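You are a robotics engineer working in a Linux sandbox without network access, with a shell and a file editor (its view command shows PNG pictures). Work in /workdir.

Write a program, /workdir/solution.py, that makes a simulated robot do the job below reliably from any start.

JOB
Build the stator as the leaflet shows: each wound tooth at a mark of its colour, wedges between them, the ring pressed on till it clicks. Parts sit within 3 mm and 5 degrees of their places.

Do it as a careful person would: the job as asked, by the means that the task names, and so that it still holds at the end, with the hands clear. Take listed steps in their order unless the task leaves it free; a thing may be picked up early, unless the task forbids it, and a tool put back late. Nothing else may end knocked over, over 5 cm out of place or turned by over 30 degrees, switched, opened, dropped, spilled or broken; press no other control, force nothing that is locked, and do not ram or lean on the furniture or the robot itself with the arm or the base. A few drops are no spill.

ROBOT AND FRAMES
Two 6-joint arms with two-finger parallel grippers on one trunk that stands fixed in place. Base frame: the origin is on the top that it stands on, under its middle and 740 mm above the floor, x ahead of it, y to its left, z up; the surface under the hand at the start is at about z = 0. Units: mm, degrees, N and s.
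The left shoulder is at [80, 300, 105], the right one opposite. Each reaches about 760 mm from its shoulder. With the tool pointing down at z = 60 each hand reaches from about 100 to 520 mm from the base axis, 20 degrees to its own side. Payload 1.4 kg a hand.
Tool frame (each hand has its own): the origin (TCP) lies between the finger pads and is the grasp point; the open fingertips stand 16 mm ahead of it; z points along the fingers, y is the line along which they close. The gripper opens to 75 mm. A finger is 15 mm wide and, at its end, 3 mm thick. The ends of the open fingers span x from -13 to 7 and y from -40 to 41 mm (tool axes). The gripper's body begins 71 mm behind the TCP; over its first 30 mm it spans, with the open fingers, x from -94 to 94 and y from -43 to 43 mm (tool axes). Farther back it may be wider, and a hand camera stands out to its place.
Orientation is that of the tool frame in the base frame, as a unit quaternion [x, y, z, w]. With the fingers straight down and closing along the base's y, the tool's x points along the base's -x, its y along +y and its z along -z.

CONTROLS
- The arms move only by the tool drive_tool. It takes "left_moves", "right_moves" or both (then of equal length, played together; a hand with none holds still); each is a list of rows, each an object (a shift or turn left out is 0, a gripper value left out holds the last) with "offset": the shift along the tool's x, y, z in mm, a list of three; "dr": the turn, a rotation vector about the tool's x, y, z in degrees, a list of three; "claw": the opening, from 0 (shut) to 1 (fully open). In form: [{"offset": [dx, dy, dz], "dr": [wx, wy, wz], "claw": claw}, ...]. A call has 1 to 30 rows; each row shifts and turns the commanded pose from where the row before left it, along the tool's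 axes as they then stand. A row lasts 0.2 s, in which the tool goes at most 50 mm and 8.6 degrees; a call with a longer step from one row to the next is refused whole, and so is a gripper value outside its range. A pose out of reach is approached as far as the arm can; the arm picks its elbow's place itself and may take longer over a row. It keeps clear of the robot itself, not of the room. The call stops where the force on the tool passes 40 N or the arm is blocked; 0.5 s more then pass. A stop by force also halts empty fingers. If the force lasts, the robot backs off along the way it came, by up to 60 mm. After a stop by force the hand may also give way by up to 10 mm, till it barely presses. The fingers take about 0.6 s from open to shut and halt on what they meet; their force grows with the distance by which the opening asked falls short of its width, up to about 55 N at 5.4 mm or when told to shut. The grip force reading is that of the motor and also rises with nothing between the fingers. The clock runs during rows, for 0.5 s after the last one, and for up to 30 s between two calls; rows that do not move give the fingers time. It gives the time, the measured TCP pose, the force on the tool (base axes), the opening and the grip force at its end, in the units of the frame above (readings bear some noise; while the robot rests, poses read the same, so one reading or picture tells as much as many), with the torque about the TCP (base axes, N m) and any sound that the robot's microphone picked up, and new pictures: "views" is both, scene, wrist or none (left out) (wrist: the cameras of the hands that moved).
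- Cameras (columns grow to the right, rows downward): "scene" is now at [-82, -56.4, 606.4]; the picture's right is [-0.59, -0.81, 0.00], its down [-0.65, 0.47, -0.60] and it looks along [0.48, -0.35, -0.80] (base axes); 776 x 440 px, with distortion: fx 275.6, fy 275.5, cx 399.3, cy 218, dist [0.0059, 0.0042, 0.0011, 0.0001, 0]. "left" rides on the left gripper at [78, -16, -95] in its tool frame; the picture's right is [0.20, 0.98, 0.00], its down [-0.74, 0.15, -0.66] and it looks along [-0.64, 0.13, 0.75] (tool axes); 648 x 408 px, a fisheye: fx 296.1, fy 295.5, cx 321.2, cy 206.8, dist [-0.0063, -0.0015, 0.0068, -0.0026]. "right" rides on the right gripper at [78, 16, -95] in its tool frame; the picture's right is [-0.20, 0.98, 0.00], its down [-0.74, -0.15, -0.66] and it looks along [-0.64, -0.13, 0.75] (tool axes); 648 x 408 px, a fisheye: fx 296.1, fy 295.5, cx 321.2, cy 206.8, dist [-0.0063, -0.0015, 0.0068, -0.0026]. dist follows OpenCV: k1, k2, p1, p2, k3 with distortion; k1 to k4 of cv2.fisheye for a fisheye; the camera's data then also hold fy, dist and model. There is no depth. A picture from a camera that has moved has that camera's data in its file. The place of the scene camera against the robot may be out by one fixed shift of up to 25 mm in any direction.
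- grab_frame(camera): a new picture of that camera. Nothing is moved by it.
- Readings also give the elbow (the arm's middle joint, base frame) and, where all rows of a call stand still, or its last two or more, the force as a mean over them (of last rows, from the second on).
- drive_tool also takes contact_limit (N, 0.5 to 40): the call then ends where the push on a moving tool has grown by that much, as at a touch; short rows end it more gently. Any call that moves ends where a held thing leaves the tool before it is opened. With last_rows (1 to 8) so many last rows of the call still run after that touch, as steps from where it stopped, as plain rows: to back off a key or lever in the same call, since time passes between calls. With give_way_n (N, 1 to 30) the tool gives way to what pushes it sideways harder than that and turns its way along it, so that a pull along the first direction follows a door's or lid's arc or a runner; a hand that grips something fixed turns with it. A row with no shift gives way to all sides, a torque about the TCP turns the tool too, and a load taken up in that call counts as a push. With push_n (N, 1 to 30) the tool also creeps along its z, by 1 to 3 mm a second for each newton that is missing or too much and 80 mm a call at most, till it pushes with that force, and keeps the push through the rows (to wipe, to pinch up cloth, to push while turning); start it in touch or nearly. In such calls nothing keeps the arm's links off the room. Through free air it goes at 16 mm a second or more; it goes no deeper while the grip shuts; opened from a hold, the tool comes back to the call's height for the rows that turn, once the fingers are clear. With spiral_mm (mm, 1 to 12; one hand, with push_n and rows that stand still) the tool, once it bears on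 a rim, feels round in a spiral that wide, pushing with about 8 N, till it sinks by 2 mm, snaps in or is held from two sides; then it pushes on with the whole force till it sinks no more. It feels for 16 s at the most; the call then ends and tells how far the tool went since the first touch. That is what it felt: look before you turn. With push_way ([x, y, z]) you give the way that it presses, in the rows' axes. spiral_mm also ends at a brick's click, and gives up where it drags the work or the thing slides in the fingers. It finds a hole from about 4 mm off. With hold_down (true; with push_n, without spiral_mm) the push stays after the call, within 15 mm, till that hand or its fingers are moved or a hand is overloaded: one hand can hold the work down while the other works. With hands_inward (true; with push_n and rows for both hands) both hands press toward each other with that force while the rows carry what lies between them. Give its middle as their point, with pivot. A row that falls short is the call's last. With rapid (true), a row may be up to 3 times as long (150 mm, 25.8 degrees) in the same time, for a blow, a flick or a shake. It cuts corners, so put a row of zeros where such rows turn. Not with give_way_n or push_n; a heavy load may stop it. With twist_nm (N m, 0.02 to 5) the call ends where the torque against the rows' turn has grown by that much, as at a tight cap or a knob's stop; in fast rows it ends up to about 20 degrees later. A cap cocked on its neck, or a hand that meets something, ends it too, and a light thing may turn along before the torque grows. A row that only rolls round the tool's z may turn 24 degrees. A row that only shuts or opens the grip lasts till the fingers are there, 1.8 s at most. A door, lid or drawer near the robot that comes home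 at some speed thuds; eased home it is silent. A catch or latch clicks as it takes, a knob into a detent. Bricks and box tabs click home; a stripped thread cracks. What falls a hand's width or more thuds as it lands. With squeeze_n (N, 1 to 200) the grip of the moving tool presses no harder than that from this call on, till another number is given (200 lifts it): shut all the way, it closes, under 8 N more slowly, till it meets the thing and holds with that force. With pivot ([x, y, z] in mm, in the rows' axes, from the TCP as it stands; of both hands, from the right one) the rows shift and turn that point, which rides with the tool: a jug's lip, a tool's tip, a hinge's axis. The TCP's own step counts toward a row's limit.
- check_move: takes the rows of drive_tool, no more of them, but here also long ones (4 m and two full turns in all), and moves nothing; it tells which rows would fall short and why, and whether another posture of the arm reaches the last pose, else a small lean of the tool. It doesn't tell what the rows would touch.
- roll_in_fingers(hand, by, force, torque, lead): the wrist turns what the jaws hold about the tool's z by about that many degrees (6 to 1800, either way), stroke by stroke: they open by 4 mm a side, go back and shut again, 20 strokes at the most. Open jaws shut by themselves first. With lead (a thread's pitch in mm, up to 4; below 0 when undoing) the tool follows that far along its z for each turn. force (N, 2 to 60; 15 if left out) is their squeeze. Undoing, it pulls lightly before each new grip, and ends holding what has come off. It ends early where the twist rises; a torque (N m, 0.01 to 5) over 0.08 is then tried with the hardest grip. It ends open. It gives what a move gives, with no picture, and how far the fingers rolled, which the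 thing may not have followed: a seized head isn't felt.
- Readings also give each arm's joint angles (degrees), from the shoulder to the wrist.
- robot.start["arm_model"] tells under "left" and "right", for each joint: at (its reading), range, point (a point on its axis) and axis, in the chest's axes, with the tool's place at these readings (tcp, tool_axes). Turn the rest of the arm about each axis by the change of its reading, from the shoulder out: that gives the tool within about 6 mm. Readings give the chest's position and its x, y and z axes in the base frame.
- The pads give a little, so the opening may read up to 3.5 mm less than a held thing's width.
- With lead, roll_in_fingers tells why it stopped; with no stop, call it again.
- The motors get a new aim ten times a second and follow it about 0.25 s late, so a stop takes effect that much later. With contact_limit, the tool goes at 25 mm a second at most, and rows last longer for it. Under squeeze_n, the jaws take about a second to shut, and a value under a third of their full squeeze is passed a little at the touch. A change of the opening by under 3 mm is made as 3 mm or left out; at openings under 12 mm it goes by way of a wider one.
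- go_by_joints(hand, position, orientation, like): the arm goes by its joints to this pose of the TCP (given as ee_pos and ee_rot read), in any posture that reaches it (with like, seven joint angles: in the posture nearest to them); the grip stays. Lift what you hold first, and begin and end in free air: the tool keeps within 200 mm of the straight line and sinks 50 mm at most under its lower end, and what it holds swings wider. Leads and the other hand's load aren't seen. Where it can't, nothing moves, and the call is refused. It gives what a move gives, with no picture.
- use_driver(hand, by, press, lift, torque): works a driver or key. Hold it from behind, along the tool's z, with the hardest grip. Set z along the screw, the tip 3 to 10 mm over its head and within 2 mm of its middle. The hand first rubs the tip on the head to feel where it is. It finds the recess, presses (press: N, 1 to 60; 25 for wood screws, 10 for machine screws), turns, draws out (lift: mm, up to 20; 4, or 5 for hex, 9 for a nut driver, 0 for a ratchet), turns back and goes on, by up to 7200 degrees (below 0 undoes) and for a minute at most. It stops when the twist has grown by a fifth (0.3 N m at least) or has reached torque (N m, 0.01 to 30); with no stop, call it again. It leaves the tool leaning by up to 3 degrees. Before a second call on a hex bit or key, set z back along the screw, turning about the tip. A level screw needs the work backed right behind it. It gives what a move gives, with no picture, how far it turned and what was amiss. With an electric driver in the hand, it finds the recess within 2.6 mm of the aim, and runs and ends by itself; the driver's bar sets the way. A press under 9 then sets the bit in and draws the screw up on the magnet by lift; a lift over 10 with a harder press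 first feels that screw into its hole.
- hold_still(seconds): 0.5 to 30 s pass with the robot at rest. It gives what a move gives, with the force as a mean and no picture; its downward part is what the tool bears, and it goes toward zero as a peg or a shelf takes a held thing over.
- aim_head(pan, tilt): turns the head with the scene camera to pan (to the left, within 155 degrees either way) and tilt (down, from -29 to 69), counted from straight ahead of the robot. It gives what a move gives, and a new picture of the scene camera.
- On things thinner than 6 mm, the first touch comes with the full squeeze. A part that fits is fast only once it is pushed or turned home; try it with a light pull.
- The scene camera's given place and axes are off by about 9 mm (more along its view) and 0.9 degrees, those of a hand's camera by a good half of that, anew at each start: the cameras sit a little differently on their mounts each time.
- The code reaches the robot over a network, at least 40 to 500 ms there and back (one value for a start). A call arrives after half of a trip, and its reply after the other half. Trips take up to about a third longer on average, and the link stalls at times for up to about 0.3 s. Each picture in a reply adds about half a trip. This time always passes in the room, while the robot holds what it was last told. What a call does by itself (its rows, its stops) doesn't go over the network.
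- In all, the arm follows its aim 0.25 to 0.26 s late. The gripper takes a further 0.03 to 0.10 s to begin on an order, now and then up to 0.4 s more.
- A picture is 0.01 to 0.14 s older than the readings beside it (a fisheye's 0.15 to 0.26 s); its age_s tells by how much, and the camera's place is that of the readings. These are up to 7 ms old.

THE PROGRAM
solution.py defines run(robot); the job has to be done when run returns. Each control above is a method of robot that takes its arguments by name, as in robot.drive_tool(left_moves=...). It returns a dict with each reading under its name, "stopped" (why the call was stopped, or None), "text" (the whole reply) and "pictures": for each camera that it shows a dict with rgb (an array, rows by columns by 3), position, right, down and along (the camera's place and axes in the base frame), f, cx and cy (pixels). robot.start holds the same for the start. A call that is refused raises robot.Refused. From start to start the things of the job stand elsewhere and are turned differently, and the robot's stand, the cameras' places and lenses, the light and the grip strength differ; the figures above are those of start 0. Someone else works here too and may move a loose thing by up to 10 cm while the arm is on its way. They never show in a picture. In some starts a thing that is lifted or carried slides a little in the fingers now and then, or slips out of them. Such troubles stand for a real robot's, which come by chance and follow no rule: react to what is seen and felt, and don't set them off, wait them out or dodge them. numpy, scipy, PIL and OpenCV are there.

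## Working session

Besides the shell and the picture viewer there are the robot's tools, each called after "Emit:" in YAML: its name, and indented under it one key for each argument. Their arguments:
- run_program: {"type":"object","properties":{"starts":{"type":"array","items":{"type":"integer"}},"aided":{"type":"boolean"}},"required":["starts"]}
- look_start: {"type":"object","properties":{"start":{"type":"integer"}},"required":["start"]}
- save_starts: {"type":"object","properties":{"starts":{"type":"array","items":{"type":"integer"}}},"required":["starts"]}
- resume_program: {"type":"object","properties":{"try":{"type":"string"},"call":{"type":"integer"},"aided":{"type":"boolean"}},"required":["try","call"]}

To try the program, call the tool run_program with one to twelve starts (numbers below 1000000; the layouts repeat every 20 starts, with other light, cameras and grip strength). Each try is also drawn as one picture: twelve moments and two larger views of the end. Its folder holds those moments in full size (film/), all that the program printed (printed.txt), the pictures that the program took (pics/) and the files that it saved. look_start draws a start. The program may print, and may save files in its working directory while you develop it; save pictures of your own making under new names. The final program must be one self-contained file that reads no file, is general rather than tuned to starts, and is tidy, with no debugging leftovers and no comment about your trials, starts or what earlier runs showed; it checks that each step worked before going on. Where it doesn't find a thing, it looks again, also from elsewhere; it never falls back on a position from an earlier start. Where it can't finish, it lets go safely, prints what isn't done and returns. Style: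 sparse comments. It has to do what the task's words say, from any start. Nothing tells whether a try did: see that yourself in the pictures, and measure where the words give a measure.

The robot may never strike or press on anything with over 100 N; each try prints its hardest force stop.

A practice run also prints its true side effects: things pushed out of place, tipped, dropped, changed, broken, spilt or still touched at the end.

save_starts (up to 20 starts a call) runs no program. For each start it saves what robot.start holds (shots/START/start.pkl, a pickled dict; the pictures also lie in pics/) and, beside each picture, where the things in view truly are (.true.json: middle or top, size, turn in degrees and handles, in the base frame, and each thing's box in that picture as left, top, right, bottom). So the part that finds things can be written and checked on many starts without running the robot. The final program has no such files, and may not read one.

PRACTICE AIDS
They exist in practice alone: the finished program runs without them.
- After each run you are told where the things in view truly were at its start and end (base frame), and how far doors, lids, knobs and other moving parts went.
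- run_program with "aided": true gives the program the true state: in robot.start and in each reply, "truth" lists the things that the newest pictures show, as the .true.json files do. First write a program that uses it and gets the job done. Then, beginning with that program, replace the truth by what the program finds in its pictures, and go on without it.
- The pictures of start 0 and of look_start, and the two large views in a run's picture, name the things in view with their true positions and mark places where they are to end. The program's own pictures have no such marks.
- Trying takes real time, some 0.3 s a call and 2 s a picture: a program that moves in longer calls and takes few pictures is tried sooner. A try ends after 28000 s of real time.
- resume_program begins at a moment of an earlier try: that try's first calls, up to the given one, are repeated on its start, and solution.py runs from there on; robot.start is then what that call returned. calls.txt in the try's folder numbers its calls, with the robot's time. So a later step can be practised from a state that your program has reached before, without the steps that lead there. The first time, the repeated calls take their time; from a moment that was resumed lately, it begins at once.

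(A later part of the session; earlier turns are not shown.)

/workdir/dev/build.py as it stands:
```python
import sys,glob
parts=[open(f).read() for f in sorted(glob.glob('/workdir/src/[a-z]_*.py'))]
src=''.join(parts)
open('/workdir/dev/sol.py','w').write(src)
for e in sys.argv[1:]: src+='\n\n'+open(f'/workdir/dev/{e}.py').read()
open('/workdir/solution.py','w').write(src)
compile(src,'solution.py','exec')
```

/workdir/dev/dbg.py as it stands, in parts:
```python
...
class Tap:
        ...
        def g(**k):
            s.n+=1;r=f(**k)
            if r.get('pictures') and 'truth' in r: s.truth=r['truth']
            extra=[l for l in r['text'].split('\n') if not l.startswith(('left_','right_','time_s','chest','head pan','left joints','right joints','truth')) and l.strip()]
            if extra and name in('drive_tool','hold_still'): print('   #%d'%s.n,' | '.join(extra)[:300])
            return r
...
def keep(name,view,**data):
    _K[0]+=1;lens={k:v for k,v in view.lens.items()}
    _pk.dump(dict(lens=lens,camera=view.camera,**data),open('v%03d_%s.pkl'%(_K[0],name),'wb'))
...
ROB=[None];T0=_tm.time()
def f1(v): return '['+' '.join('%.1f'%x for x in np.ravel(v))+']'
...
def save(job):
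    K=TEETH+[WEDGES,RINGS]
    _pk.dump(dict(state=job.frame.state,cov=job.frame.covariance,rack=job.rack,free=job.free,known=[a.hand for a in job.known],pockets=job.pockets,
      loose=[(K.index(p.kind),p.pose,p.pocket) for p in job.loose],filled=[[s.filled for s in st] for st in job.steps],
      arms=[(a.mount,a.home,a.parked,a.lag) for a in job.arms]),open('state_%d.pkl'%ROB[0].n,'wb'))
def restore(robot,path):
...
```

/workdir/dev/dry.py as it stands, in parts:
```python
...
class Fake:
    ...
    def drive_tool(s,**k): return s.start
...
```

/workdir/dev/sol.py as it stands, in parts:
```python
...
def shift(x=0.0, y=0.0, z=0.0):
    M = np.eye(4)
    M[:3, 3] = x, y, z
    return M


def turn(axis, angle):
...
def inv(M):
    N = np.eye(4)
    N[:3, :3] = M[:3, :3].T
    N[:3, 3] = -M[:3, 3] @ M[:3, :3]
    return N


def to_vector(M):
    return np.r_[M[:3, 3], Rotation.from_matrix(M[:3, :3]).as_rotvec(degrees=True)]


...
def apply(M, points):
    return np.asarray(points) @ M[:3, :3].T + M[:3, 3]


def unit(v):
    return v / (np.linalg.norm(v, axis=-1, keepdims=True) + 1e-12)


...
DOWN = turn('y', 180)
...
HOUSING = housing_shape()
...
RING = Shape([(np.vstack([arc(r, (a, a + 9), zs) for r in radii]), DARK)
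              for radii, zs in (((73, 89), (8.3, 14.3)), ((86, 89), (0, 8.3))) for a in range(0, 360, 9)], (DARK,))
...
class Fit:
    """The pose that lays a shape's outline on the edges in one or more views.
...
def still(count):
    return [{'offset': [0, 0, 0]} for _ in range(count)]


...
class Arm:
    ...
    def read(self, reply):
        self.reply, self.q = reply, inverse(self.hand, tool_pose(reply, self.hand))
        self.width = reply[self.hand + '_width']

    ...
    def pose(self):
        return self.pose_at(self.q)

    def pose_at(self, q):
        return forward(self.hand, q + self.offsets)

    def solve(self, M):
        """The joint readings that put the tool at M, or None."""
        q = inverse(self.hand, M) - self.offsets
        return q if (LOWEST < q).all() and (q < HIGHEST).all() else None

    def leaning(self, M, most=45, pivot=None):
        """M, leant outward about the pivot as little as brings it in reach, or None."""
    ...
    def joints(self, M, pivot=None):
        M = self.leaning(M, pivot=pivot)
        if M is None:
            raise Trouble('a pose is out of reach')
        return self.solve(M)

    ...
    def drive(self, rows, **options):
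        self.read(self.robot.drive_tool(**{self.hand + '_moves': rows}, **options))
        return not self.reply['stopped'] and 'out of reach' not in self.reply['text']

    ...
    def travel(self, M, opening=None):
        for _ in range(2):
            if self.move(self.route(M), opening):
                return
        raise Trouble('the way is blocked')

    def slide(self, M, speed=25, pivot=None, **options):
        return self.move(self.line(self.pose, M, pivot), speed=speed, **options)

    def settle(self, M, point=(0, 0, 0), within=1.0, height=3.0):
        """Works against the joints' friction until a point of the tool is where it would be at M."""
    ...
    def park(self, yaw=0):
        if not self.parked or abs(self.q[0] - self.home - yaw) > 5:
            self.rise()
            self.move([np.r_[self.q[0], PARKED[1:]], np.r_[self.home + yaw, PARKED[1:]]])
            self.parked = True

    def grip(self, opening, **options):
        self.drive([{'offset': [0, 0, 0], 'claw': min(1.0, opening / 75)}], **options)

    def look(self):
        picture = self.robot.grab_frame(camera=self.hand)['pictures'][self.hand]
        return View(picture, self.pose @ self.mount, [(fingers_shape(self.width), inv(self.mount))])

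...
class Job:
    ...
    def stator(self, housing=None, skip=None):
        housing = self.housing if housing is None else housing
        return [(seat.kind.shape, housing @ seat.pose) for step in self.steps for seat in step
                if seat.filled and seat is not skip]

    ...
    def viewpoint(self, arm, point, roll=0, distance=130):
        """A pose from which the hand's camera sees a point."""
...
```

```bash
cd /workdir
cat > dev/x_ring.py <<'E'
def run(robot):
    ROB[0]=Tap(robot);job=restore(ROB[0],open('/workdir/dev/RES').read().strip())
    H=job.housing;G={}
    def aim(arm,H,ang,z):
        Ms=[H@turn('z',ang)@shift(81,0,z)@turn('z',a)@DOWN@shift(2.5,0,-16) for a in (90,-90)]
        Ms=[arm.leaning(M,30,apply(M,(0,0,16))) for M in Ms];return min([M for M in Ms if M is not None],key=lambda M:abs(arm.solve(M)[5]))
    job.arms[1].park()
    for arm,ang in zip(job.arms,(60,240)):
        arm.travel(aim(arm,H,ang,100),0);v=arm.look();f=Fit([(v,HOUSING)],H,(5,5,5,.7,.7,.7),job.stator()+[(RING,H@shift(z=57))]);G[arm]=f.pose@turn('z',ang);print(f.score,f1(arm.q))
        arm.slide(aim(arm,f.pose,ang,78),10);arm.settle(aim(arm,f.pose,ang,76),(0,0,16),1.5,3)
    def both(d,n):
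        r=ROB[0].drive_tool(**{a.hand+'_moves':[{'offset':(a.pose[2,:3]*d/n).tolist()}]*n for a in job.arms})
        for a in job.arms: a.read(r)
        print(d,*[f1(apply(inv(G[a])@a.pose,(-2.5,0,16)))+f1(r[a.hand+'_ft_force']) for a in job.arms],[k for k in r if not k.startswith(('left','right','chest','head','time','truth','pict'))]);return r
    for k in range(7):
        r=both(-8,3)
        if 'click' in r['text']: print(r['text'][-400:]);break
    both(8*k+30,5)
    for a in job.arms: a.lag=np.zeros(6)
    job.arms[0].park();arm=job.arms[1]
    arm.travel(job.viewpoint(arm,apply(H,(0,0,70)),0,90),75);v=arm.look();keep('laid',v,housing=H);z=55
    f=Fit([(v,HOUSING)],H,(5,5,5,.7,.7,.7),job.stator()+[(RING,H@shift(z=z))]);g=Fit([(v,RING)],f.pose@shift(z=z),(4,4,6,3,3,.1),job.stator()+[(HOUSING,f.pose)])
    print('%.2f %.2f'%(f.score,g.score),f1(to_vector(inv(f.pose)@g.pose)))
    save(job)
E
python dev/build.py dbg x_ring
```

```text
(no output)
```

Emit:
resume_program:
  try: "019_start16"
  call: 535
  aided: true

```text
start 16: the program ran to its end; ended at 790 s after 21 calls; force stops 0; side effects: none; picture: runs/025_start16/film.png
truly, at the start (base frame, mm): red wound tooth middle [284.0, 59.0, 34.0], turned 25.0 degrees; yellow wound tooth middle [160.0, 271.0, 34.0], turned -31.0 degrees; blue wound tooth middle [494.0, 158.0, 34.0], turned 5.0 degrees; red wound tooth middle [155.0, 114.0, 34.0], turned 37.0 degrees; yellow wound tooth middle [294.0, 274.0, 34.0], turned -7.0 degrees; blue wound tooth middle [476.0, 298.0, 34.0], turned -14.0 degrees; red wound tooth middle [265.0, 177.0, 34.0], turned -175.0 degrees; yellow wound tooth middle [462.0, 225.0, 34.0], turned -15.0 degrees; blue wound tooth middle [385.0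, 138.0, 34.0], turned 12.0 degrees; cream spacer wedge middle [160.0, -189.0, 45.0], turned -61.0 degrees; cream spacer wedge middle [186.0, -234.0, 45.0], turned -61.0 degrees; cream spacer wedge middle [211.0, -280.0, 45.0], turned -61.0 degrees; cream spacer wedge middle [195.0, -169.0, 45.0], turned -61.0 degrees; cream spacer wedge middle [221.0, -215.0, 45.0], turned -61.0 degrees; cream spacer wedge middle [246.0, -260.0, 45.0], turned -61.0 degrees; cream spacer wedge middle [230.0, -150.0, 45.0], turned -61.0 degrees
truly, at the end (base frame, mm): red wound tooth middle [384.0, -110.0, 42.0], turned -60.0 degrees; yellow wound tooth middle [310.0, -98.0, 42.0], turned -140.0 degrees; blue wound tooth middle [344.0, -118.0, 42.0], turned -100.0 degrees; red wound tooth middle [385.0, -9.0, 42.0], turned 60.0 degrees; yellow wound tooth middle [344.0, -2.0, 42.0], turned 100.0 degrees; blue wound tooth middle [310.0, -22.0, 42.0], turned 142.0 degrees; red wound tooth middle [297.0, -60.0, 42.0], turned 180.0 degrees; yellow wound tooth middle [410.0, -81.0, 42.0], turned -19.0 degrees; blue wound tooth middle [410.0, -40.0, 42.0], turned 20.0 degrees; cream spacer wedge middle [302.0, -40.0, 47.0], turned 162.0 degrees; cream spacer wedge middle [398.0, -97.0, 47.0], turned -39.0 degrees; cream spacer wedge middle [364.0, -115.0, 47.0], turned -81.0 degrees; cream spacer wedge middle [364.0, -6.0, 47.0], turned 81.0 degrees; cream spacer wedge middle [301.0, -80.0, 47.0], turned -160.0 degrees; cream spacer wedge middle [325.0, -111.0, 47.0], turned -120.0 degrees; cream spacer wedge middle [325.0, -8.0, 47.0], turned 120.0 degrees
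0.80882174 [-42.4 28.4 71.4 79.9 -1.6 72.4]
0.9211069 [27.9 35.6 60.5 86.3 -1.3 1.7]
-8 [82.1 -0.7 73.1][3.3 -1.5 2.9] [81.4 0.3 72.4][3.8 2.2 7.7] ['stopped', 'text']
   #12 heard: snap
-8 [81.9 -1.1 71.6][2.9 -1.6 6.1] [81.2 0.6 71.5][3.7 2.5 10.2] ['stopped', 'text', 'heard']
-8 [81.9 -1.0 71.2][2.2 -0.8 8.1] [81.2 0.5 71.3][4.5 1.8 14.1] ['stopped', 'text']
-8 [81.6 -1.1 70.9][0.8 0.2 11.4] [81.5 0.5 71.3][3.0 2.9 17.1] ['stopped', 'text']
-8 [81.5 -0.8 70.5][1.9 1.2 15.3] [81.7 0.5 71.1][2.7 1.8 20.4] ['stopped', 'text']
-8 [81.4 -0.8 69.9][1.3 2.0 17.7] [81.7 0.5 70.6][1.7 1.7 24.2] ['stopped', 'text']
-8 [81.3 -0.7 69.4][0.8 3.0 21.2] [81.6 -0.9 69.4][0.5 0.8 25.9] ['stopped', 'text']
78 [79.1 -1.3 101.4][-2.6 1.4 -1.8] [80.4 2.7 86.5][-5.4 -3.1 -2.2] ['stopped', 'text']
1.00 0.87 [-0.1 0.5 57.2 0.2 0.2 0.0]
```

```bash
cd /workdir
cat > dev/x_ring.py <<'E'
def run(robot):
    ROB[0]=Tap(robot);job=restore(ROB[0],open('/workdir/dev/RES').read().strip())
    arm=job.arms[1];H=job.housing;eye=job.arms[0]
    a,b=np.array([551.6,-135.3,2]),np.array([589,293,2.]);u=unit(b-a);n=np.array([u[1],-u[0],0]);up=n*.5+[0,0,.866];nn=n*.866-[0,0,.5]
    for along in (52,152):
      for dist,lean in ((75,50),(55,60),(65,40)):
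        p=a+u*along+up*65
        d=n*np.sin(np.radians(lean))-[0,0,np.cos(np.radians(lean))]
        M=np.eye(4);M[:3,2]=d;M[:3,1]=u;M[:3,0]=np.cross(u,d);M[:3,3]=p-d*dist-M[:3,0]*35
        if arm.solve(M) is None or M[2,3]<112: print('skip',M[:3,3]);continue
        arm.travel(M,75);v=arm.look();keep('leaf',v);print([t['name'][:8] for t in ROB[0].truth])
    arm.park()
    M=shift(325,95,75)@turn('z',-80)@turn('y',-25)@DOWN
    eye.travel(eye.pose_at(eye.joints(M)),75)
    def look(tag):
        v=eye.look();keep('side',v,housing=H,tag=tag)
    look('free');arm.grip(0)
    for ang in (-120,):
        def aim(H,z):
            Ms=[H@turn('z',ang)@shift(80,0,z)@turn('z',a)@DOWN@shift(2.5,0,-16) for a in (90,-90,0,45,-45)]
            Ms=[arm.leaning(M,30,apply(M,(0,0,16))) for M in Ms];return [M for M in Ms if M is not None and abs(arm.solve(M)[5])<100][0]
        arm.travel(aim(H,100));v=arm.look();f=Fit([(v,HOUSING)],H,(5,5,5,.7,.7,.7),job.stator()+[(RING,H@shift(z=57))]);G=f.pose
        arm.slide(aim(G,79),10);arm.settle(aim(G,78),(0,0,16),1.5,3);look((ang,0))
        for F in (4,12):
            arm.drive(still(8),push_n=F,push_way=(-arm.pose[2,:3]).tolist());arm.lag=np.zeros(6)
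            print(ang,F,f1(apply(inv(G@turn('z',ang))@arm.pose,(-2.5,0,16))),f1(arm.reply['right_ft_force']));look((ang,F))
E
echo /workdir/runs/025_start16/state_21.pkl > dev/RES; python dev/build.py dbg x_ring
```

```text
(no output)
```

Emit:
resume_program:
  try: "025_start16"
  call: 556
  aided: true

```text
start 16: the program ran to its end; ended at 821 s after 26 calls; force stops 0; side effects: lock ring is still touched; picture: runs/026_start16/film.png
truly, at the start (base frame, mm): red wound tooth middle [284.0, 59.0, 34.0], turned 25.0 degrees; yellow wound tooth middle [160.0, 271.0, 34.0], turned -31.0 degrees; blue wound tooth middle [494.0, 158.0, 34.0], turned 5.0 degrees; red wound tooth middle [155.0, 114.0, 34.0], turned 37.0 degrees; yellow wound tooth middle [294.0, 274.0, 34.0], turned -7.0 degrees; blue wound tooth middle [476.0, 298.0, 34.0], turned -14.0 degrees; red wound tooth middle [265.0, 177.0, 34.0], turned -175.0 degrees; yellow wound tooth middle [462.0, 225.0, 34.0], turned -15.0 degrees; blue wound tooth middle [385.0, 138.0, 34.0], turned 12.0 degrees; cream spacer wedge middle [160.0, -189.0, 45.0], turned -61.0 degrees; cream spacer wedge middle [186.0, -234.0, 45.0], turned -61.0 degrees; cream spacer wedge middle [211.0, -280.0, 45.0], turned -61.0 degrees; cream spacer wedge middle [195.0, -169.0, 45.0], turned -61.0 degrees; cream spacer wedge middle [221.0, -215.0, 45.0], turned -61.0 degrees; cream spacer wedge middle [246.0, -260.0, 45.0], turned -61.0 degrees; cream spacer wedge middle [230.0, -150.0, 45.0], turned -61.0 degrees
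truly, at the end (base frame, mm): red wound tooth middle [384.0, -110.0, 42.0], turned -60.0 degrees; yellow wound tooth middle [310.0, -98.0, 42.0], turned -140.0 degrees; blue wound tooth middle [344.0, -118.0, 42.0], turned -100.0 degrees; red wound tooth middle [385.0, -9.0, 42.0], turned 60.0 degrees; yellow wound tooth middle [344.0, -2.0, 42.0], turned 100.0 degrees; blue wound tooth middle [310.0, -22.0, 42.0], turned 142.0 degrees; red wound tooth middle [297.0, -60.0, 42.0], turned 180.0 degrees; yellow wound tooth middle [410.0, -81.0, 42.0], turned -19.0 degrees; blue wound tooth middle [410.0, -40.0, 42.0], turned 20.0 degrees; cream spacer wedge middle [302.0, -40.0, 47.0], turned 162.0 degrees; cream spacer wedge middle [398.0, -97.0, 47.0], turned -39.0 degrees; cream spacer wedge middle [364.0, -115.0, 47.0], turned -81.0 degrees; cream spacer wedge middle [364.0, -6.0, 47.0], turned 81.0 degrees; cream spacer wedge middle [301.0, -80.0, 47.0], turned -160.0 degrees; cream spacer wedge middle [325.0, -111.0, 47.0], turned -120.0 degrees; cream spacer wedge middle [325.0, -8.0, 47.0], turned 120.0 degrees
['red woun', 'yellow w', 'blue wou', 'red woun', 'yellow w', 'blue wou', 'red woun', 'yellow w', 'blue wou', 'cream sp', 'cream sp', 'cream sp', 'cream sp', 'cream sp', 'cream sp', 'cream sp']
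['red woun', 'yellow w', 'blue wou', 'red woun', 'yellow w', 'blue wou', 'red woun', 'yellow w', 'blue wou', 'cream sp', 'cream sp', 'cream sp', 'cream sp', 'cream sp', 'cream sp', 'cream sp']
['red woun', 'yellow w', 'blue wou', 'red woun', 'yellow w', 'blue wou', 'red woun', 'yellow w', 'blue wou', 'cream sp', 'cream sp', 'cream sp', 'cream sp', 'cream sp', 'cream sp', 'cream sp']
['red woun', 'yellow w', 'blue wou', 'red woun', 'yellow w', 'blue wou', 'red woun', 'yellow w', 'blue wou', 'cream sp', 'cream sp', 'cream sp', 'cream sp', 'cream sp', 'cream sp', 'cream sp']
['red woun', 'yellow w', 'blue wou', 'red woun', 'yellow w', 'blue wou', 'red woun', 'yellow w', 'blue wou', 'cream sp', 'cream sp', 'cream sp', 'cream sp', 'cream sp', 'cream sp', 'cream sp']
skip [582.3  14.6 130.6]
-120 4 [80.9 -0.1 71.7] [4.0 2.0 3.8]
-120 12 [81.0 0.2 71.5] [3.2 1.9 10.5]
```

```bash
cd /workdir; ls; ls runs | tail -5; wc -l src/*.py dev/*.py
```

```text
a.png
dev
pics
runs
shots
solution.py
src
start0
022_start16
023_start16
024_start16
025_start16
026_start16
   100 src/a_geom.py
   155 src/b_shapes.py
   168 src/c_vision.py
   236 src/d_arm.py
   137 src/e_find.py
    78 src/f_plan.py
   385 src/g_job.py
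    30 dev/ba.py
    74 dev/base.py
     7 dev/build.py
    82 dev/dbg.py
     8 dev/dry.py
    35 dev/fitfinger.py
    21 dev/kin0.py
    18 dev/lm.py
     9 dev/m.py
    41 dev/models0.py
    16 dev/mont.py
    10 dev/plot.py
     6 dev/res.py
  1259 dev/sol.py
    20 dev/t.py
     9 dev/t_leaf.py
    18 dev/t_scene.py
    25 dev/t_self.py
    27 dev/t_self2.py
     7 dev/u.py
   110 dev/vis.py
    55 dev/x_ins.py
    26 dev/x_ring.py
    29 dev/x_self.py
    16 dev/x_servo.py
  3217 total
```

```bash
cd /workdir; cat src/a_geom.py src/b_shapes.py src/c_vision.py
```

```text
"""Builds the stator: nine wound teeth, nine wedges between them, and the ring on top.

Units are mm, degrees and N. Poses are 4x4 matrices.
"""
import itertools

import cv2
import numpy as np
from scipy.optimize import linear_sum_assignment
from scipy.spatial import ConvexHull
from scipy.spatial.transform import Rotation


class Trouble(Exception):
    """A step did not work."""


# ---------------------------------------------------------------- poses

def shift(x=0.0, y=0.0, z=0.0):
    M = np.eye(4)
    M[:3, 3] = x, y, z
    return M


def turn(axis, angle):
    i, j = {'x': (1, 2), 'y': (2, 0), 'z': (0, 1)}[axis]
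    M = np.eye(4)
    M[i, i] = M[j, j] = np.cos(np.radians(angle))
    M[j, i] = np.sin(np.radians(angle))
    M[i, j] = -M[j, i]
    return M


def inv(M):
    N = np.eye(4)
    N[:3, :3] = M[:3, :3].T
    N[:3, 3] = -M[:3, 3] @ M[:3, :3]
    return N


def to_vector(M):
    return np.r_[M[:3, 3], Rotation.from_matrix(M[:3, :3]).as_rotvec(degrees=True)]


def from_vector(v):
    M = shift(*v[:3])
    M[:3, :3] = Rotation.from_rotvec(v[3:], degrees=True).as_matrix()
    return M


def apply(M, points):
    return np.asarray(points) @ M[:3, :3].T + M[:3, 3]


def unit(v):
    return v / (np.linalg.norm(v, axis=-1, keepdims=True) + 1e-12)


def bearing(v):
    return np.degrees(np.arctan2(v[1], v[0]))


def tilt(M):
    return np.degrees(np.arccos(np.clip(M[2, 2], -1, 1)))


def apart(A, B):
    return np.linalg.norm(A[:2, 3] - B[:2, 3])


# ---------------------------------------------------------------- kinematics
# Joints: yaw, shoulder, elbow, pitch, side, roll.

DOWN = turn('y', 180)
BASE = {'left': np.array([60.0, 300, 105]), 'right': np.array([60.0, -300, 105])}
LOWEST = np.array([-145, -85, 32, -85, -85, -116.0])
HIGHEST = np.array([145, 115, 170, 86.8, 85, 116.0])
WRIST_TO_TOOL = shift(-44.05, 0, -166.3) @ DOWN


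def forward(hand, q):
    return (shift(*BASE[hand]) @ turn('z', q[0]) @ shift(20) @ turn('y', q[1]) @ shift(z=264)
            @ turn('y', q[2] - 90) @ shift(245, 0, 60) @ turn('y', q[3] - 90) @ shift(z=-74)
            @ turn('x', q[4]) @ turn('z', q[5]) @ WRIST_TO_TOOL)


def inverse(hand, M):
    W = M @ inv(WRIST_TO_TOOL)
    c = W[:3, 3] - BASE[hand]
    yaw = bearing(c)
    N = turn('z', -yaw) @ W
    pitch = np.arctan2(N[0, 2], N[2, 2])
    r, z = np.hypot(c[0], c[1]) + 74 * np.sin(pitch) - 20, c[2] + 74 * np.cos(pitch)
    upper, fore = 264, np.hypot(245, 60)
    span = np.clip(np.hypot(r, z), 20, upper + fore - 0.01)
    shoulder = 90 - bearing((r, z)) - np.degrees(np.arccos((upper ** 2 + span ** 2 - fore ** 2) / (2 * upper * span)))
    elbow = 180 + bearing((245, 60)) - np.degrees(np.arccos((upper ** 2 + fore ** 2 - span ** 2) / (2 * upper * fore)))
    return np.array([yaw, shoulder, elbow, np.degrees(pitch) + 180 - shoulder - elbow,
                     -np.degrees(np.arcsin(np.clip(N[1, 2], -1, 1))), bearing((N[1, 1], N[1, 0]))])


# ---------------------------------------------------------------- shapes

NONE, RED, YELLOW, BLUE, CREAM, WOOD, COPPER, STEEL, MAT, DARK, HAND = range(11)
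COLOURS = (RED, YELLOW, BLUE)


class Shape:
    """Convex solids, each of one material. The outlines of the key materials are sought in pictures."""

    def __init__(self, solids, keys=()):
        self.keys, self.first, planes, points, tangents = keys, [], [], [], []
        for corners, _ in solids:
            hull = ConvexHull(corners)
            self.first.append(len(planes))
            planes += list(np.unique(hull.equations.round(4), axis=0))
            for i, neighbours in enumerate(hull.neighbors):
                for k, j in enumerate(neighbours):
                    if j > i and hull.equations[i, :3] @ hull.equations[j, :3] < 0.9995:
                        a, b = corners[np.delete(hull.simplices[i], k)]
                        n = int(np.linalg.norm(b - a) / 2 + 0.6)
                        points += [a + (b - a) * (t + 0.5) / n for t in range(n)]
                        tangents += [unit(b - a)] * n
        self.planes, self.points, self.tangents = np.float32(planes), np.array(points), np.array(tangents)
        self.materials = np.array([material for _, material in solids])
        self.corners = np.vstack([corners for corners, _ in solids])
        self.middle = (self.corners.min(0) + self.corners.max(0)) / 2
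        self.radius = np.linalg.norm(self.corners - self.middle, axis=1).max()

    def distance(self, points):
        """Roughly how far the nearest of the points lies outside."""
        points = points[np.linalg.norm(points - self.middle, axis=1) < self.radius + 15]
        if not len(points):
            return 15
        return np.maximum.reduceat(points @ self.planes[:, :3].T + self.planes[:, 3], self.first, 1).min()


def cast(rays, bodies):
    """Depth and material of what each ray from the origin meets first."""
    depth, material = np.full(len(rays), np.inf), np.full(len(rays), NONE)
    for shape, M in bodies:
        c = apply(M, shape.middle)
        i = np.flatnonzero(c @ c - np.maximum(rays @ c, 0) ** 2 < shape.radius ** 2)
        if not len(i):
            continue
        slope = np.float32(rays[i] @ M[:3, :3]) @ shape.planes[:, :3].T
        slope[slope == 0] = 1e-9
        t = -(shape.planes[:, :3] @ np.float32(inv(M)[:3, 3]) + shape.planes[:, 3]) / slope
        enter = np.maximum.reduceat(np.where(slope < 0, t, 0), shape.first, 1)
        enter[enter >= np.minimum.reduceat(np.where(slope > 0, t, np.inf), shape.first, 1)] = np.inf
        nearer = enter.min(1) < depth[i]
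        depth[i[nearer]], material[i[nearer]] = enter.min(1)[nearer], shape.materials[enter.argmin(1)[nearer]]
    return depth, material


def box(*spans):
    return np.array(list(itertools.product(*spans)), float)


def taper(xs, halves, zs):
    return np.vstack([box([x], (-w, w), zs) for x, w in zip(xs, halves)])


def rounded(x, half, zs, ry, rz):
    arc = np.linspace(0, np.pi / 2, 4)
    return np.array([[x, side * (half + ry * (np.cos(t) - 1)), z + up * rz * (np.sin(t) - 1)]
                     for side in (-1, 1) for z, up in zip(zs, (-1, 1)) for t in arc])


def arc(radius, angles, zs):
    return np.array([[radius * np.cos(a), radius * np.sin(a), z] for a in np.radians(angles) for z in zs])


def tooth_shape(colour):
    """Origin in the middle of the foot, the dovetail toward +x."""
    def flange(xs, half):
        return np.vstack([rounded(x, half, (0, 68), 3.8, 3.8) for x in xs])
    winding = np.vstack([rounded(-12.6, 12.7, (0.6, 67.4), 5.7, 9), rounded(7.5, 17.6, (0.6, 67.4), 10.6, 9)])
    steel = (13.4, 54.6)
    return Shape([(flange((-14.5, -12.6), 13.35), colour), (flange((7.5, 9.5), 18.2), colour),
                  (box((-12.6, 7.5), (-7, 7), (0, 68)), colour), (winding, COPPER),
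                  (taper((-18.3, -14.5), (13.9, 8.1), steel), STEEL), (box((9.5, 10.9), (-6.8, 6.8), steel), STEEL),
                  (taper((10.9, 19.5), (3.8, 7), steel), STEEL)], (colour,))


def housing_shape():
    """Origin on the table, a red slot toward +x."""
    solids = [(arc(102.4, range(0, 360, 5), (0, 8.8)), STEEL)]
    for k in range(9):
        wall = np.vstack([arc(85.4, range(-20, 21, 5), (8.8, RIM)), box([69.4], (-25.3, 25.3), (8.8, RIM))])
        for corners, material in ((wall, STEEL), (box((79, 85), (-7, 7), (RIM - 0.1, RIM + 0.1)), COLOURS[k % 3]),
                                  (box((88.1, 100.3), (-9, 9), (8.7, 8.9)), COLOURS[k % 3])):
            solids.append((apply(turn('z', 40 * k), corners), material))
    return Shape(solids, COLOURS)


def fingers_shape(opening, material=HAND):
    levels = [((-8.5, 3.6), (-0.07, 2.8), 16), ((-31.8, 3.5), (0.7, 7.7), -10.8), ((-63.1, 3.7), (3.07, 21.7), -45)]
    solids = []
    for side in (-1, 1):
        cuts = [box(xs, [side * (opening / 2 + y) for y in ys], [z]) for xs, ys, z in levels]
        solids += [(np.vstack(pair), material) for pair in zip(cuts, cuts[1:])]
    return Shape(solids, (material,))


RIM = 62.4
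HOUSING = housing_shape()
# Origin in the middle of the foot, the thick edge toward +x.
WEDGE = Shape([(taper((-12.3, 12.3), (2, 5), (0, 77)), CREAM)], (CREAM,))
RACK = Shape([(box((-78, 78), (-58, 58), (0, 27.7)), WOOD)], (WOOD,))
POCKETS = [shift(52 * i, 40 * j, 6) for i in (-1, 0, 1) for j in (-1, 0, 1)]
RING = Shape([(np.vstack([arc(r, (a, a + 9), zs) for r in radii]), DARK)
              for radii, zs in (((73, 89), (8.3, 14.3)), ((86, 89), (0, 8.3))) for a in range(0, 360, 9)], (DARK,))


class Kind:
    """A sort of part.

    grips: (frame with y along the closing line and z toward the part's top, width, cost)
    rests: the ways it can rest on the table; twins: the turns that leave it the same
    nose: the point that enters its seat first; mouth: the height at which it does
    """

    def __init__(self, name, shape, grips, rests, twins=(), span=360, sight=0, nose=(0, 0, 0), mouth=RIM):
        self.name, self.shape, self.grips, self.rests, self.twins = name, shape, grips, rests, [np.eye(4), *twins]
        self.span, self.sight, self.nose, self.mouth = span, sight, np.array(nose, float), mouth


class Part:
    def __init__(self, kind, pose, pocket=None):
        self.kind, self.pose, self.pocket = kind, pose, pocket

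    @property
    def middle(self):
        return apply(self.pose, self.kind.shape.middle)


def lying(shape, angle):
    M = turn('y', 90) @ turn('z', -angle) @ shift(*-shape.middle)
    return shift(z=-apply(M, shape.corners)[:, 2].min()) @ M


def tooth_kind(name, colour):
    shape = tooth_shape(colour)
    grips = [(shift(0.6, 0, 38) @ turn('z', 90), 38, 0), (shift(0, 0, 44), 32, 30)]
    rests = [np.eye(4)] + [lying(shape, angle) for angle in (99, 180, 42, 0)]
    return Kind(name, shape, grips, rests, [shift(z=68) @ turn('x', 180)], sight=50, nose=(15, 0, 13.4))


TEETH = [tooth_kind('red tooth', RED), tooth_kind('yellow tooth', YELLOW), tooth_kind('blue tooth', BLUE)]
WEDGES = Kind('wedge', WEDGE, [(shift(0, 0, 60) @ turn('z', 90), 24.6, 0), (shift(0, 0, 60), 8, 3)],
              [lying(WEDGE, 97), lying(WEDGE, -97), lying(WEDGE, 0)], sight=6, mouth=76)
RINGS = Kind('ring', RING, [(shift(81, 0, 9.5) @ turn('z', 90), 16, 0)], [np.eye(4)],
             [turn('z', angle) for angle in range(40, 360, 40)], span=1)


# ---------------------------------------------------------------- pictures

def camera_pose(picture):
    M = shift(*picture['position'])
    u, _, v = np.linalg.svd(np.array([picture[axis] for axis in ('right', 'down', 'along')]).T)
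    M[:3, :3] = u @ v
    return M


def ramp(x, width):
    return np.float32(np.clip(0.5 + x / width, 0, 1))


def sample(image, uv):
    uv = np.float32(uv)
    return cv2.remap(image, uv[..., 0].copy(), uv[..., 1].copy(), cv2.INTER_LINEAR)


class View:
    """A picture, its camera's pose, and for each material a map of where it shows."""

    def __init__(self, picture, camera, blockers=()):
        self.lens, self.camera, self.blockers = picture, camera, list(blockers)
        self.rgb = np.float32(picture['rgb'])
        smooth = cv2.GaussianBlur(self.rgb, (0, 0), 0.7)
        log, value = np.log(smooth + 6), smooth.max(2)
        a, b = log[..., 0] - log[..., 1], log[..., 2] - log[..., 1]
        green = (a < -0.08) & (a > -0.45) & (b < -0.03) & (b > -0.45) & (value > 40)
        if green.sum() > 500:  # the mat tells the colour cast
            a, b = a - np.median(a[green]) - 0.18, b - np.median(b[green]) - 0.16
        lit = ramp(value - 22, 14)
        self.maps = {
            RED: ramp(a - 0.45, 0.25) * ramp(b + 0.08 + 0.3 * a, 0.2) * lit,
            YELLOW: ramp(-b - 0.62, 0.3) * ramp(0.05 - a - 0.3 * b, 0.2) * lit,
            BLUE: ramp(b - a - 0.4, 0.3) * ramp(b - 0.12, 0.15) * lit,
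            COPPER: ramp(a - 0.3, 0.2) * ramp(-b - 0.08 - 0.3 * a, 0.2) * ramp(a + 0.3 * b - 0.05, 0.2),
            CREAM: (ramp(-b - 0.15, 0.1) * ramp(b + 0.62, 0.2) * ramp(a + 0.07, 0.08) * ramp(0.18 - a, 0.1)
                    * ramp(value - 55, 30)),
            WOOD: ramp(a - 0.18, 0.1) * ramp(0.6 - a, 0.2) * ramp(-b - 0.2, 0.1),
            MAT: ramp(-a - 0.09, 0.1) * ramp(-b - 0.06, 0.1) * lit,
            STEEL: ramp(0.14 - np.hypot(a, b), 0.12)}
        self.maps[DARK] = self.maps[STEEL] * ramp(125 - value, 50)

    def project(self, points):
        """Pixels of points in the camera's frame."""
        k, (x, y, z) = self.lens['dist'], np.moveaxis(points, -1, 0)
        if self.lens['model'] == 'fisheye':
            r = np.hypot(x, y) + 1e-9
            t = np.arctan2(r, z)
            scale = t * np.polyval([*k[::-1], 1], t * t) / r
            u, v = x * scale, y * scale
        else:
            x, y = x / np.maximum(z, 1e-6), y / np.maximum(z, 1e-6)
            r2 = x * x + y * y
            scale = np.polyval([k[4], k[1], k[0], 1], r2)
            u = x * scale + 2 * k[2] * x * y + k[3] * (r2 + 2 * x * x)
            v = y * scale + 2 * k[3] * x * y + k[2] * (r2 + 2 * y * y)
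        return np.stack([self.lens['f'] * u + self.lens['cx'], self.lens['fy'] * v + self.lens['cy']], -1)

    def pixels(self, points):
        return self.project(apply(inv(self.camera), points))

    def inside(self, uv, margin=4):
        height, width = self.rgb.shape[:2]
        u, v = uv[..., 0], uv[..., 1]
        ok = (u > margin) & (u < width - 1 - margin) & (v > margin) & (v < height - 1 - margin)
        if self.lens['model'] == 'fisheye':
            ok &= np.hypot(u - self.lens['cx'], v - self.lens['cy']) < 315 - margin
        return ok

    def overhead(self, points, z, image):
        """An image as it looks from above, at the ground points, if all it shows lay at height z."""
        uv = self.pixels(np.dstack([points, np.full(points.shape[:2], z)]))
        return sample(image, np.where(self.inside(uv, 0)[..., None], uv, -9))

    def bodies(self, others):
        return [(shape, inv(self.camera) @ M) for shape, M in others] + self.blockers

    def outline(self, shape, M, others):
        """The shape's visible edge points that border a key material, with the materials on both sides."""
        M = inv(self.camera) @ M
        points, bodies = apply(M, shape.points), [(shape, M)] + self.bodies(others)
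        distance, rays = np.linalg.norm(points, axis=1), unit(points)
        across = np.cross(rays, shape.tangents @ M[:3, :3].T)
        i = np.flatnonzero(self.inside(self.project(points)) & (np.linalg.norm(across, axis=1) > 0.25))
        across = unit(across)

        def beside(px):
            pairs = np.vstack([rays[i] + across[i] * side * px / self.lens['f'] for side in (-1, 1)])
            return (x.reshape(2, -1) for x in cast(unit(pairs), bodies))

        depth, near = beside(0.15)
        key = np.isin(near, shape.keys) & (np.abs(depth - distance[i]) < 1)
        ok = (near[0] != near[1]) & key.any(0) & (depth.min(0) > distance[i] - 1) & (near != HAND).all(0)
        i, near, key = i[ok], near[:, ok], key[:, ok]
        _, far = beside(2)
        ok = ((far == near) | (~key & (far != near[::-1]) & (far != HAND))).all(0)
        i, near, first = i[ok], near[:, ok], key[0, ok]
        outward = across[i] * np.where(first, 1, -1)[:, None] @ M[:3, :3]
        return i, outward, np.where(first, near[0], near[1]), np.where(first, near[1], near[0])

    def edges(self, shape, M, others, reach):
        """For each outline point: the edge found within reach pixels, its normal and a weight."""
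        i, outward, inner, outer = self.outline(shape, M, others)
        if not len(i):
            return np.zeros((0, 3)), np.zeros((0, 2)), np.zeros((0, 2)), np.zeros(0)
        points = shape.points[i]
        uv = self.pixels(apply(M, points))
        along = unit(self.pixels(apply(M, points + 0.1 * shape.tangents[i])) - uv)
        normal = along[:, ::-1] * [1, -1]
        normal *= np.sign(((self.pixels(apply(M, points + 0.1 * outward)) - uv) * normal).sum(1))[:, None]
        steps = np.arange(-2 * reach - 7, 2 * reach + 8) / 2
        lines = uv[:, None] + steps[:, None] * normal[:, None]

        def profile(image, k):
            return sum(sample(image, lines[k] + side * along[k, None]) for side in (-1, 0, 1)) / 3

        def fall(materials):
            values = np.zeros(lines.shape[:2], np.float32)
            for material in set(materials) & set(self.maps):
                values[materials == material] = profile(self.maps[material], materials == material)
            return cv2.filter2D(values, -1, np.float32([[1, 1, 1, 0.5, 0, -0.5, -1, -1, -1]]) / 3.5)

        step, rows = fall(inner), np.arange(len(i))
        merit = step * (1 - 0.5 * fall(np.where(outer == NONE, MAT, outer))) * np.exp(-0.35 * (steps / reach) ** 2)
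        j = merit[:, 7:-7].argmax(1) + 7
        weight = np.clip(2.5 * step[rows, j] - 0.4, 0, 1) * self.inside(lines[rows, j], 2)
        colours = profile(self.rgb, rows)[rows[:, None], j[:, None] + np.arange(-6, 7)]
        level = (colours * (colours[:, 1:4].mean(1) - colours[:, -4:-1].mean(1))[:, None]).sum(2)
        slope = level[:, :-2] - level[:, 2:]
        k = slope[:, 1:-1].argmax(1) + 1
        a, b, c = slope[rows, k - 1], slope[rows, k], slope[rows, k + 1]
        found = steps[j] + (k - 5 + np.clip(0.5 * (a - c) / np.minimum(a - 2 * b + c, -1e-6), -0.5, 0.5)) / 2
        return points, uv + found[:, None] * normal, normal, weight


class Fit:
    """The pose that lays a shape's outline on the edges in one or more views.

    sights: pairs of view and shape; spread: how far the guess may be off, in the shape's axes.
    """

    def __init__(self, sights, guess, spread, others=(), reaches=(8, 5, 3, 2)):
        prior = np.diag(1 / np.square(spread, dtype=float))
        self.pose, self.score, self.count, self.information = guess, 0, 0, prior
        for reach in reaches:
            found = [(view, *view.edges(shape, self.pose, others, reach)) for view, shape in sights]
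            weight = np.concatenate([edge[-1] for edge in found])
            if len(weight) < 8:
                return
            points = np.vstack([edge[1] for edge in found])
            for k in range(1, 5):
                error = self.errors(found, self.pose)
                pull = np.stack([self.errors(found, self.pose @ shift(*d / 100)) - error for d in np.eye(3)], 1) * 100
                J, scale = np.c_[pull, np.radians(np.cross(points, pull))], max(0.5, 0.6 * reach / k)
                w = weight / (1 + (error / scale) ** 2) / max(1, scale) ** 2
                self.information = J.T @ (J * w[:, None]) + prior
                step = np.linalg.solve(self.information, J.T @ (w * error) + prior @ to_vector(inv(guess) @ self.pose))
                self.pose = self.pose @ from_vector(-step)
        self.count = (weight * (np.abs(self.errors(found, self.pose)) < 1)).sum()
        self.score = self.count / len(weight)

    @staticmethod
    def errors(found, M):
        return np.concatenate([((view.pixels(apply(M, points)) - uv) * normal).sum(1)
                               for view, points, uv, normal, _ in found])
```

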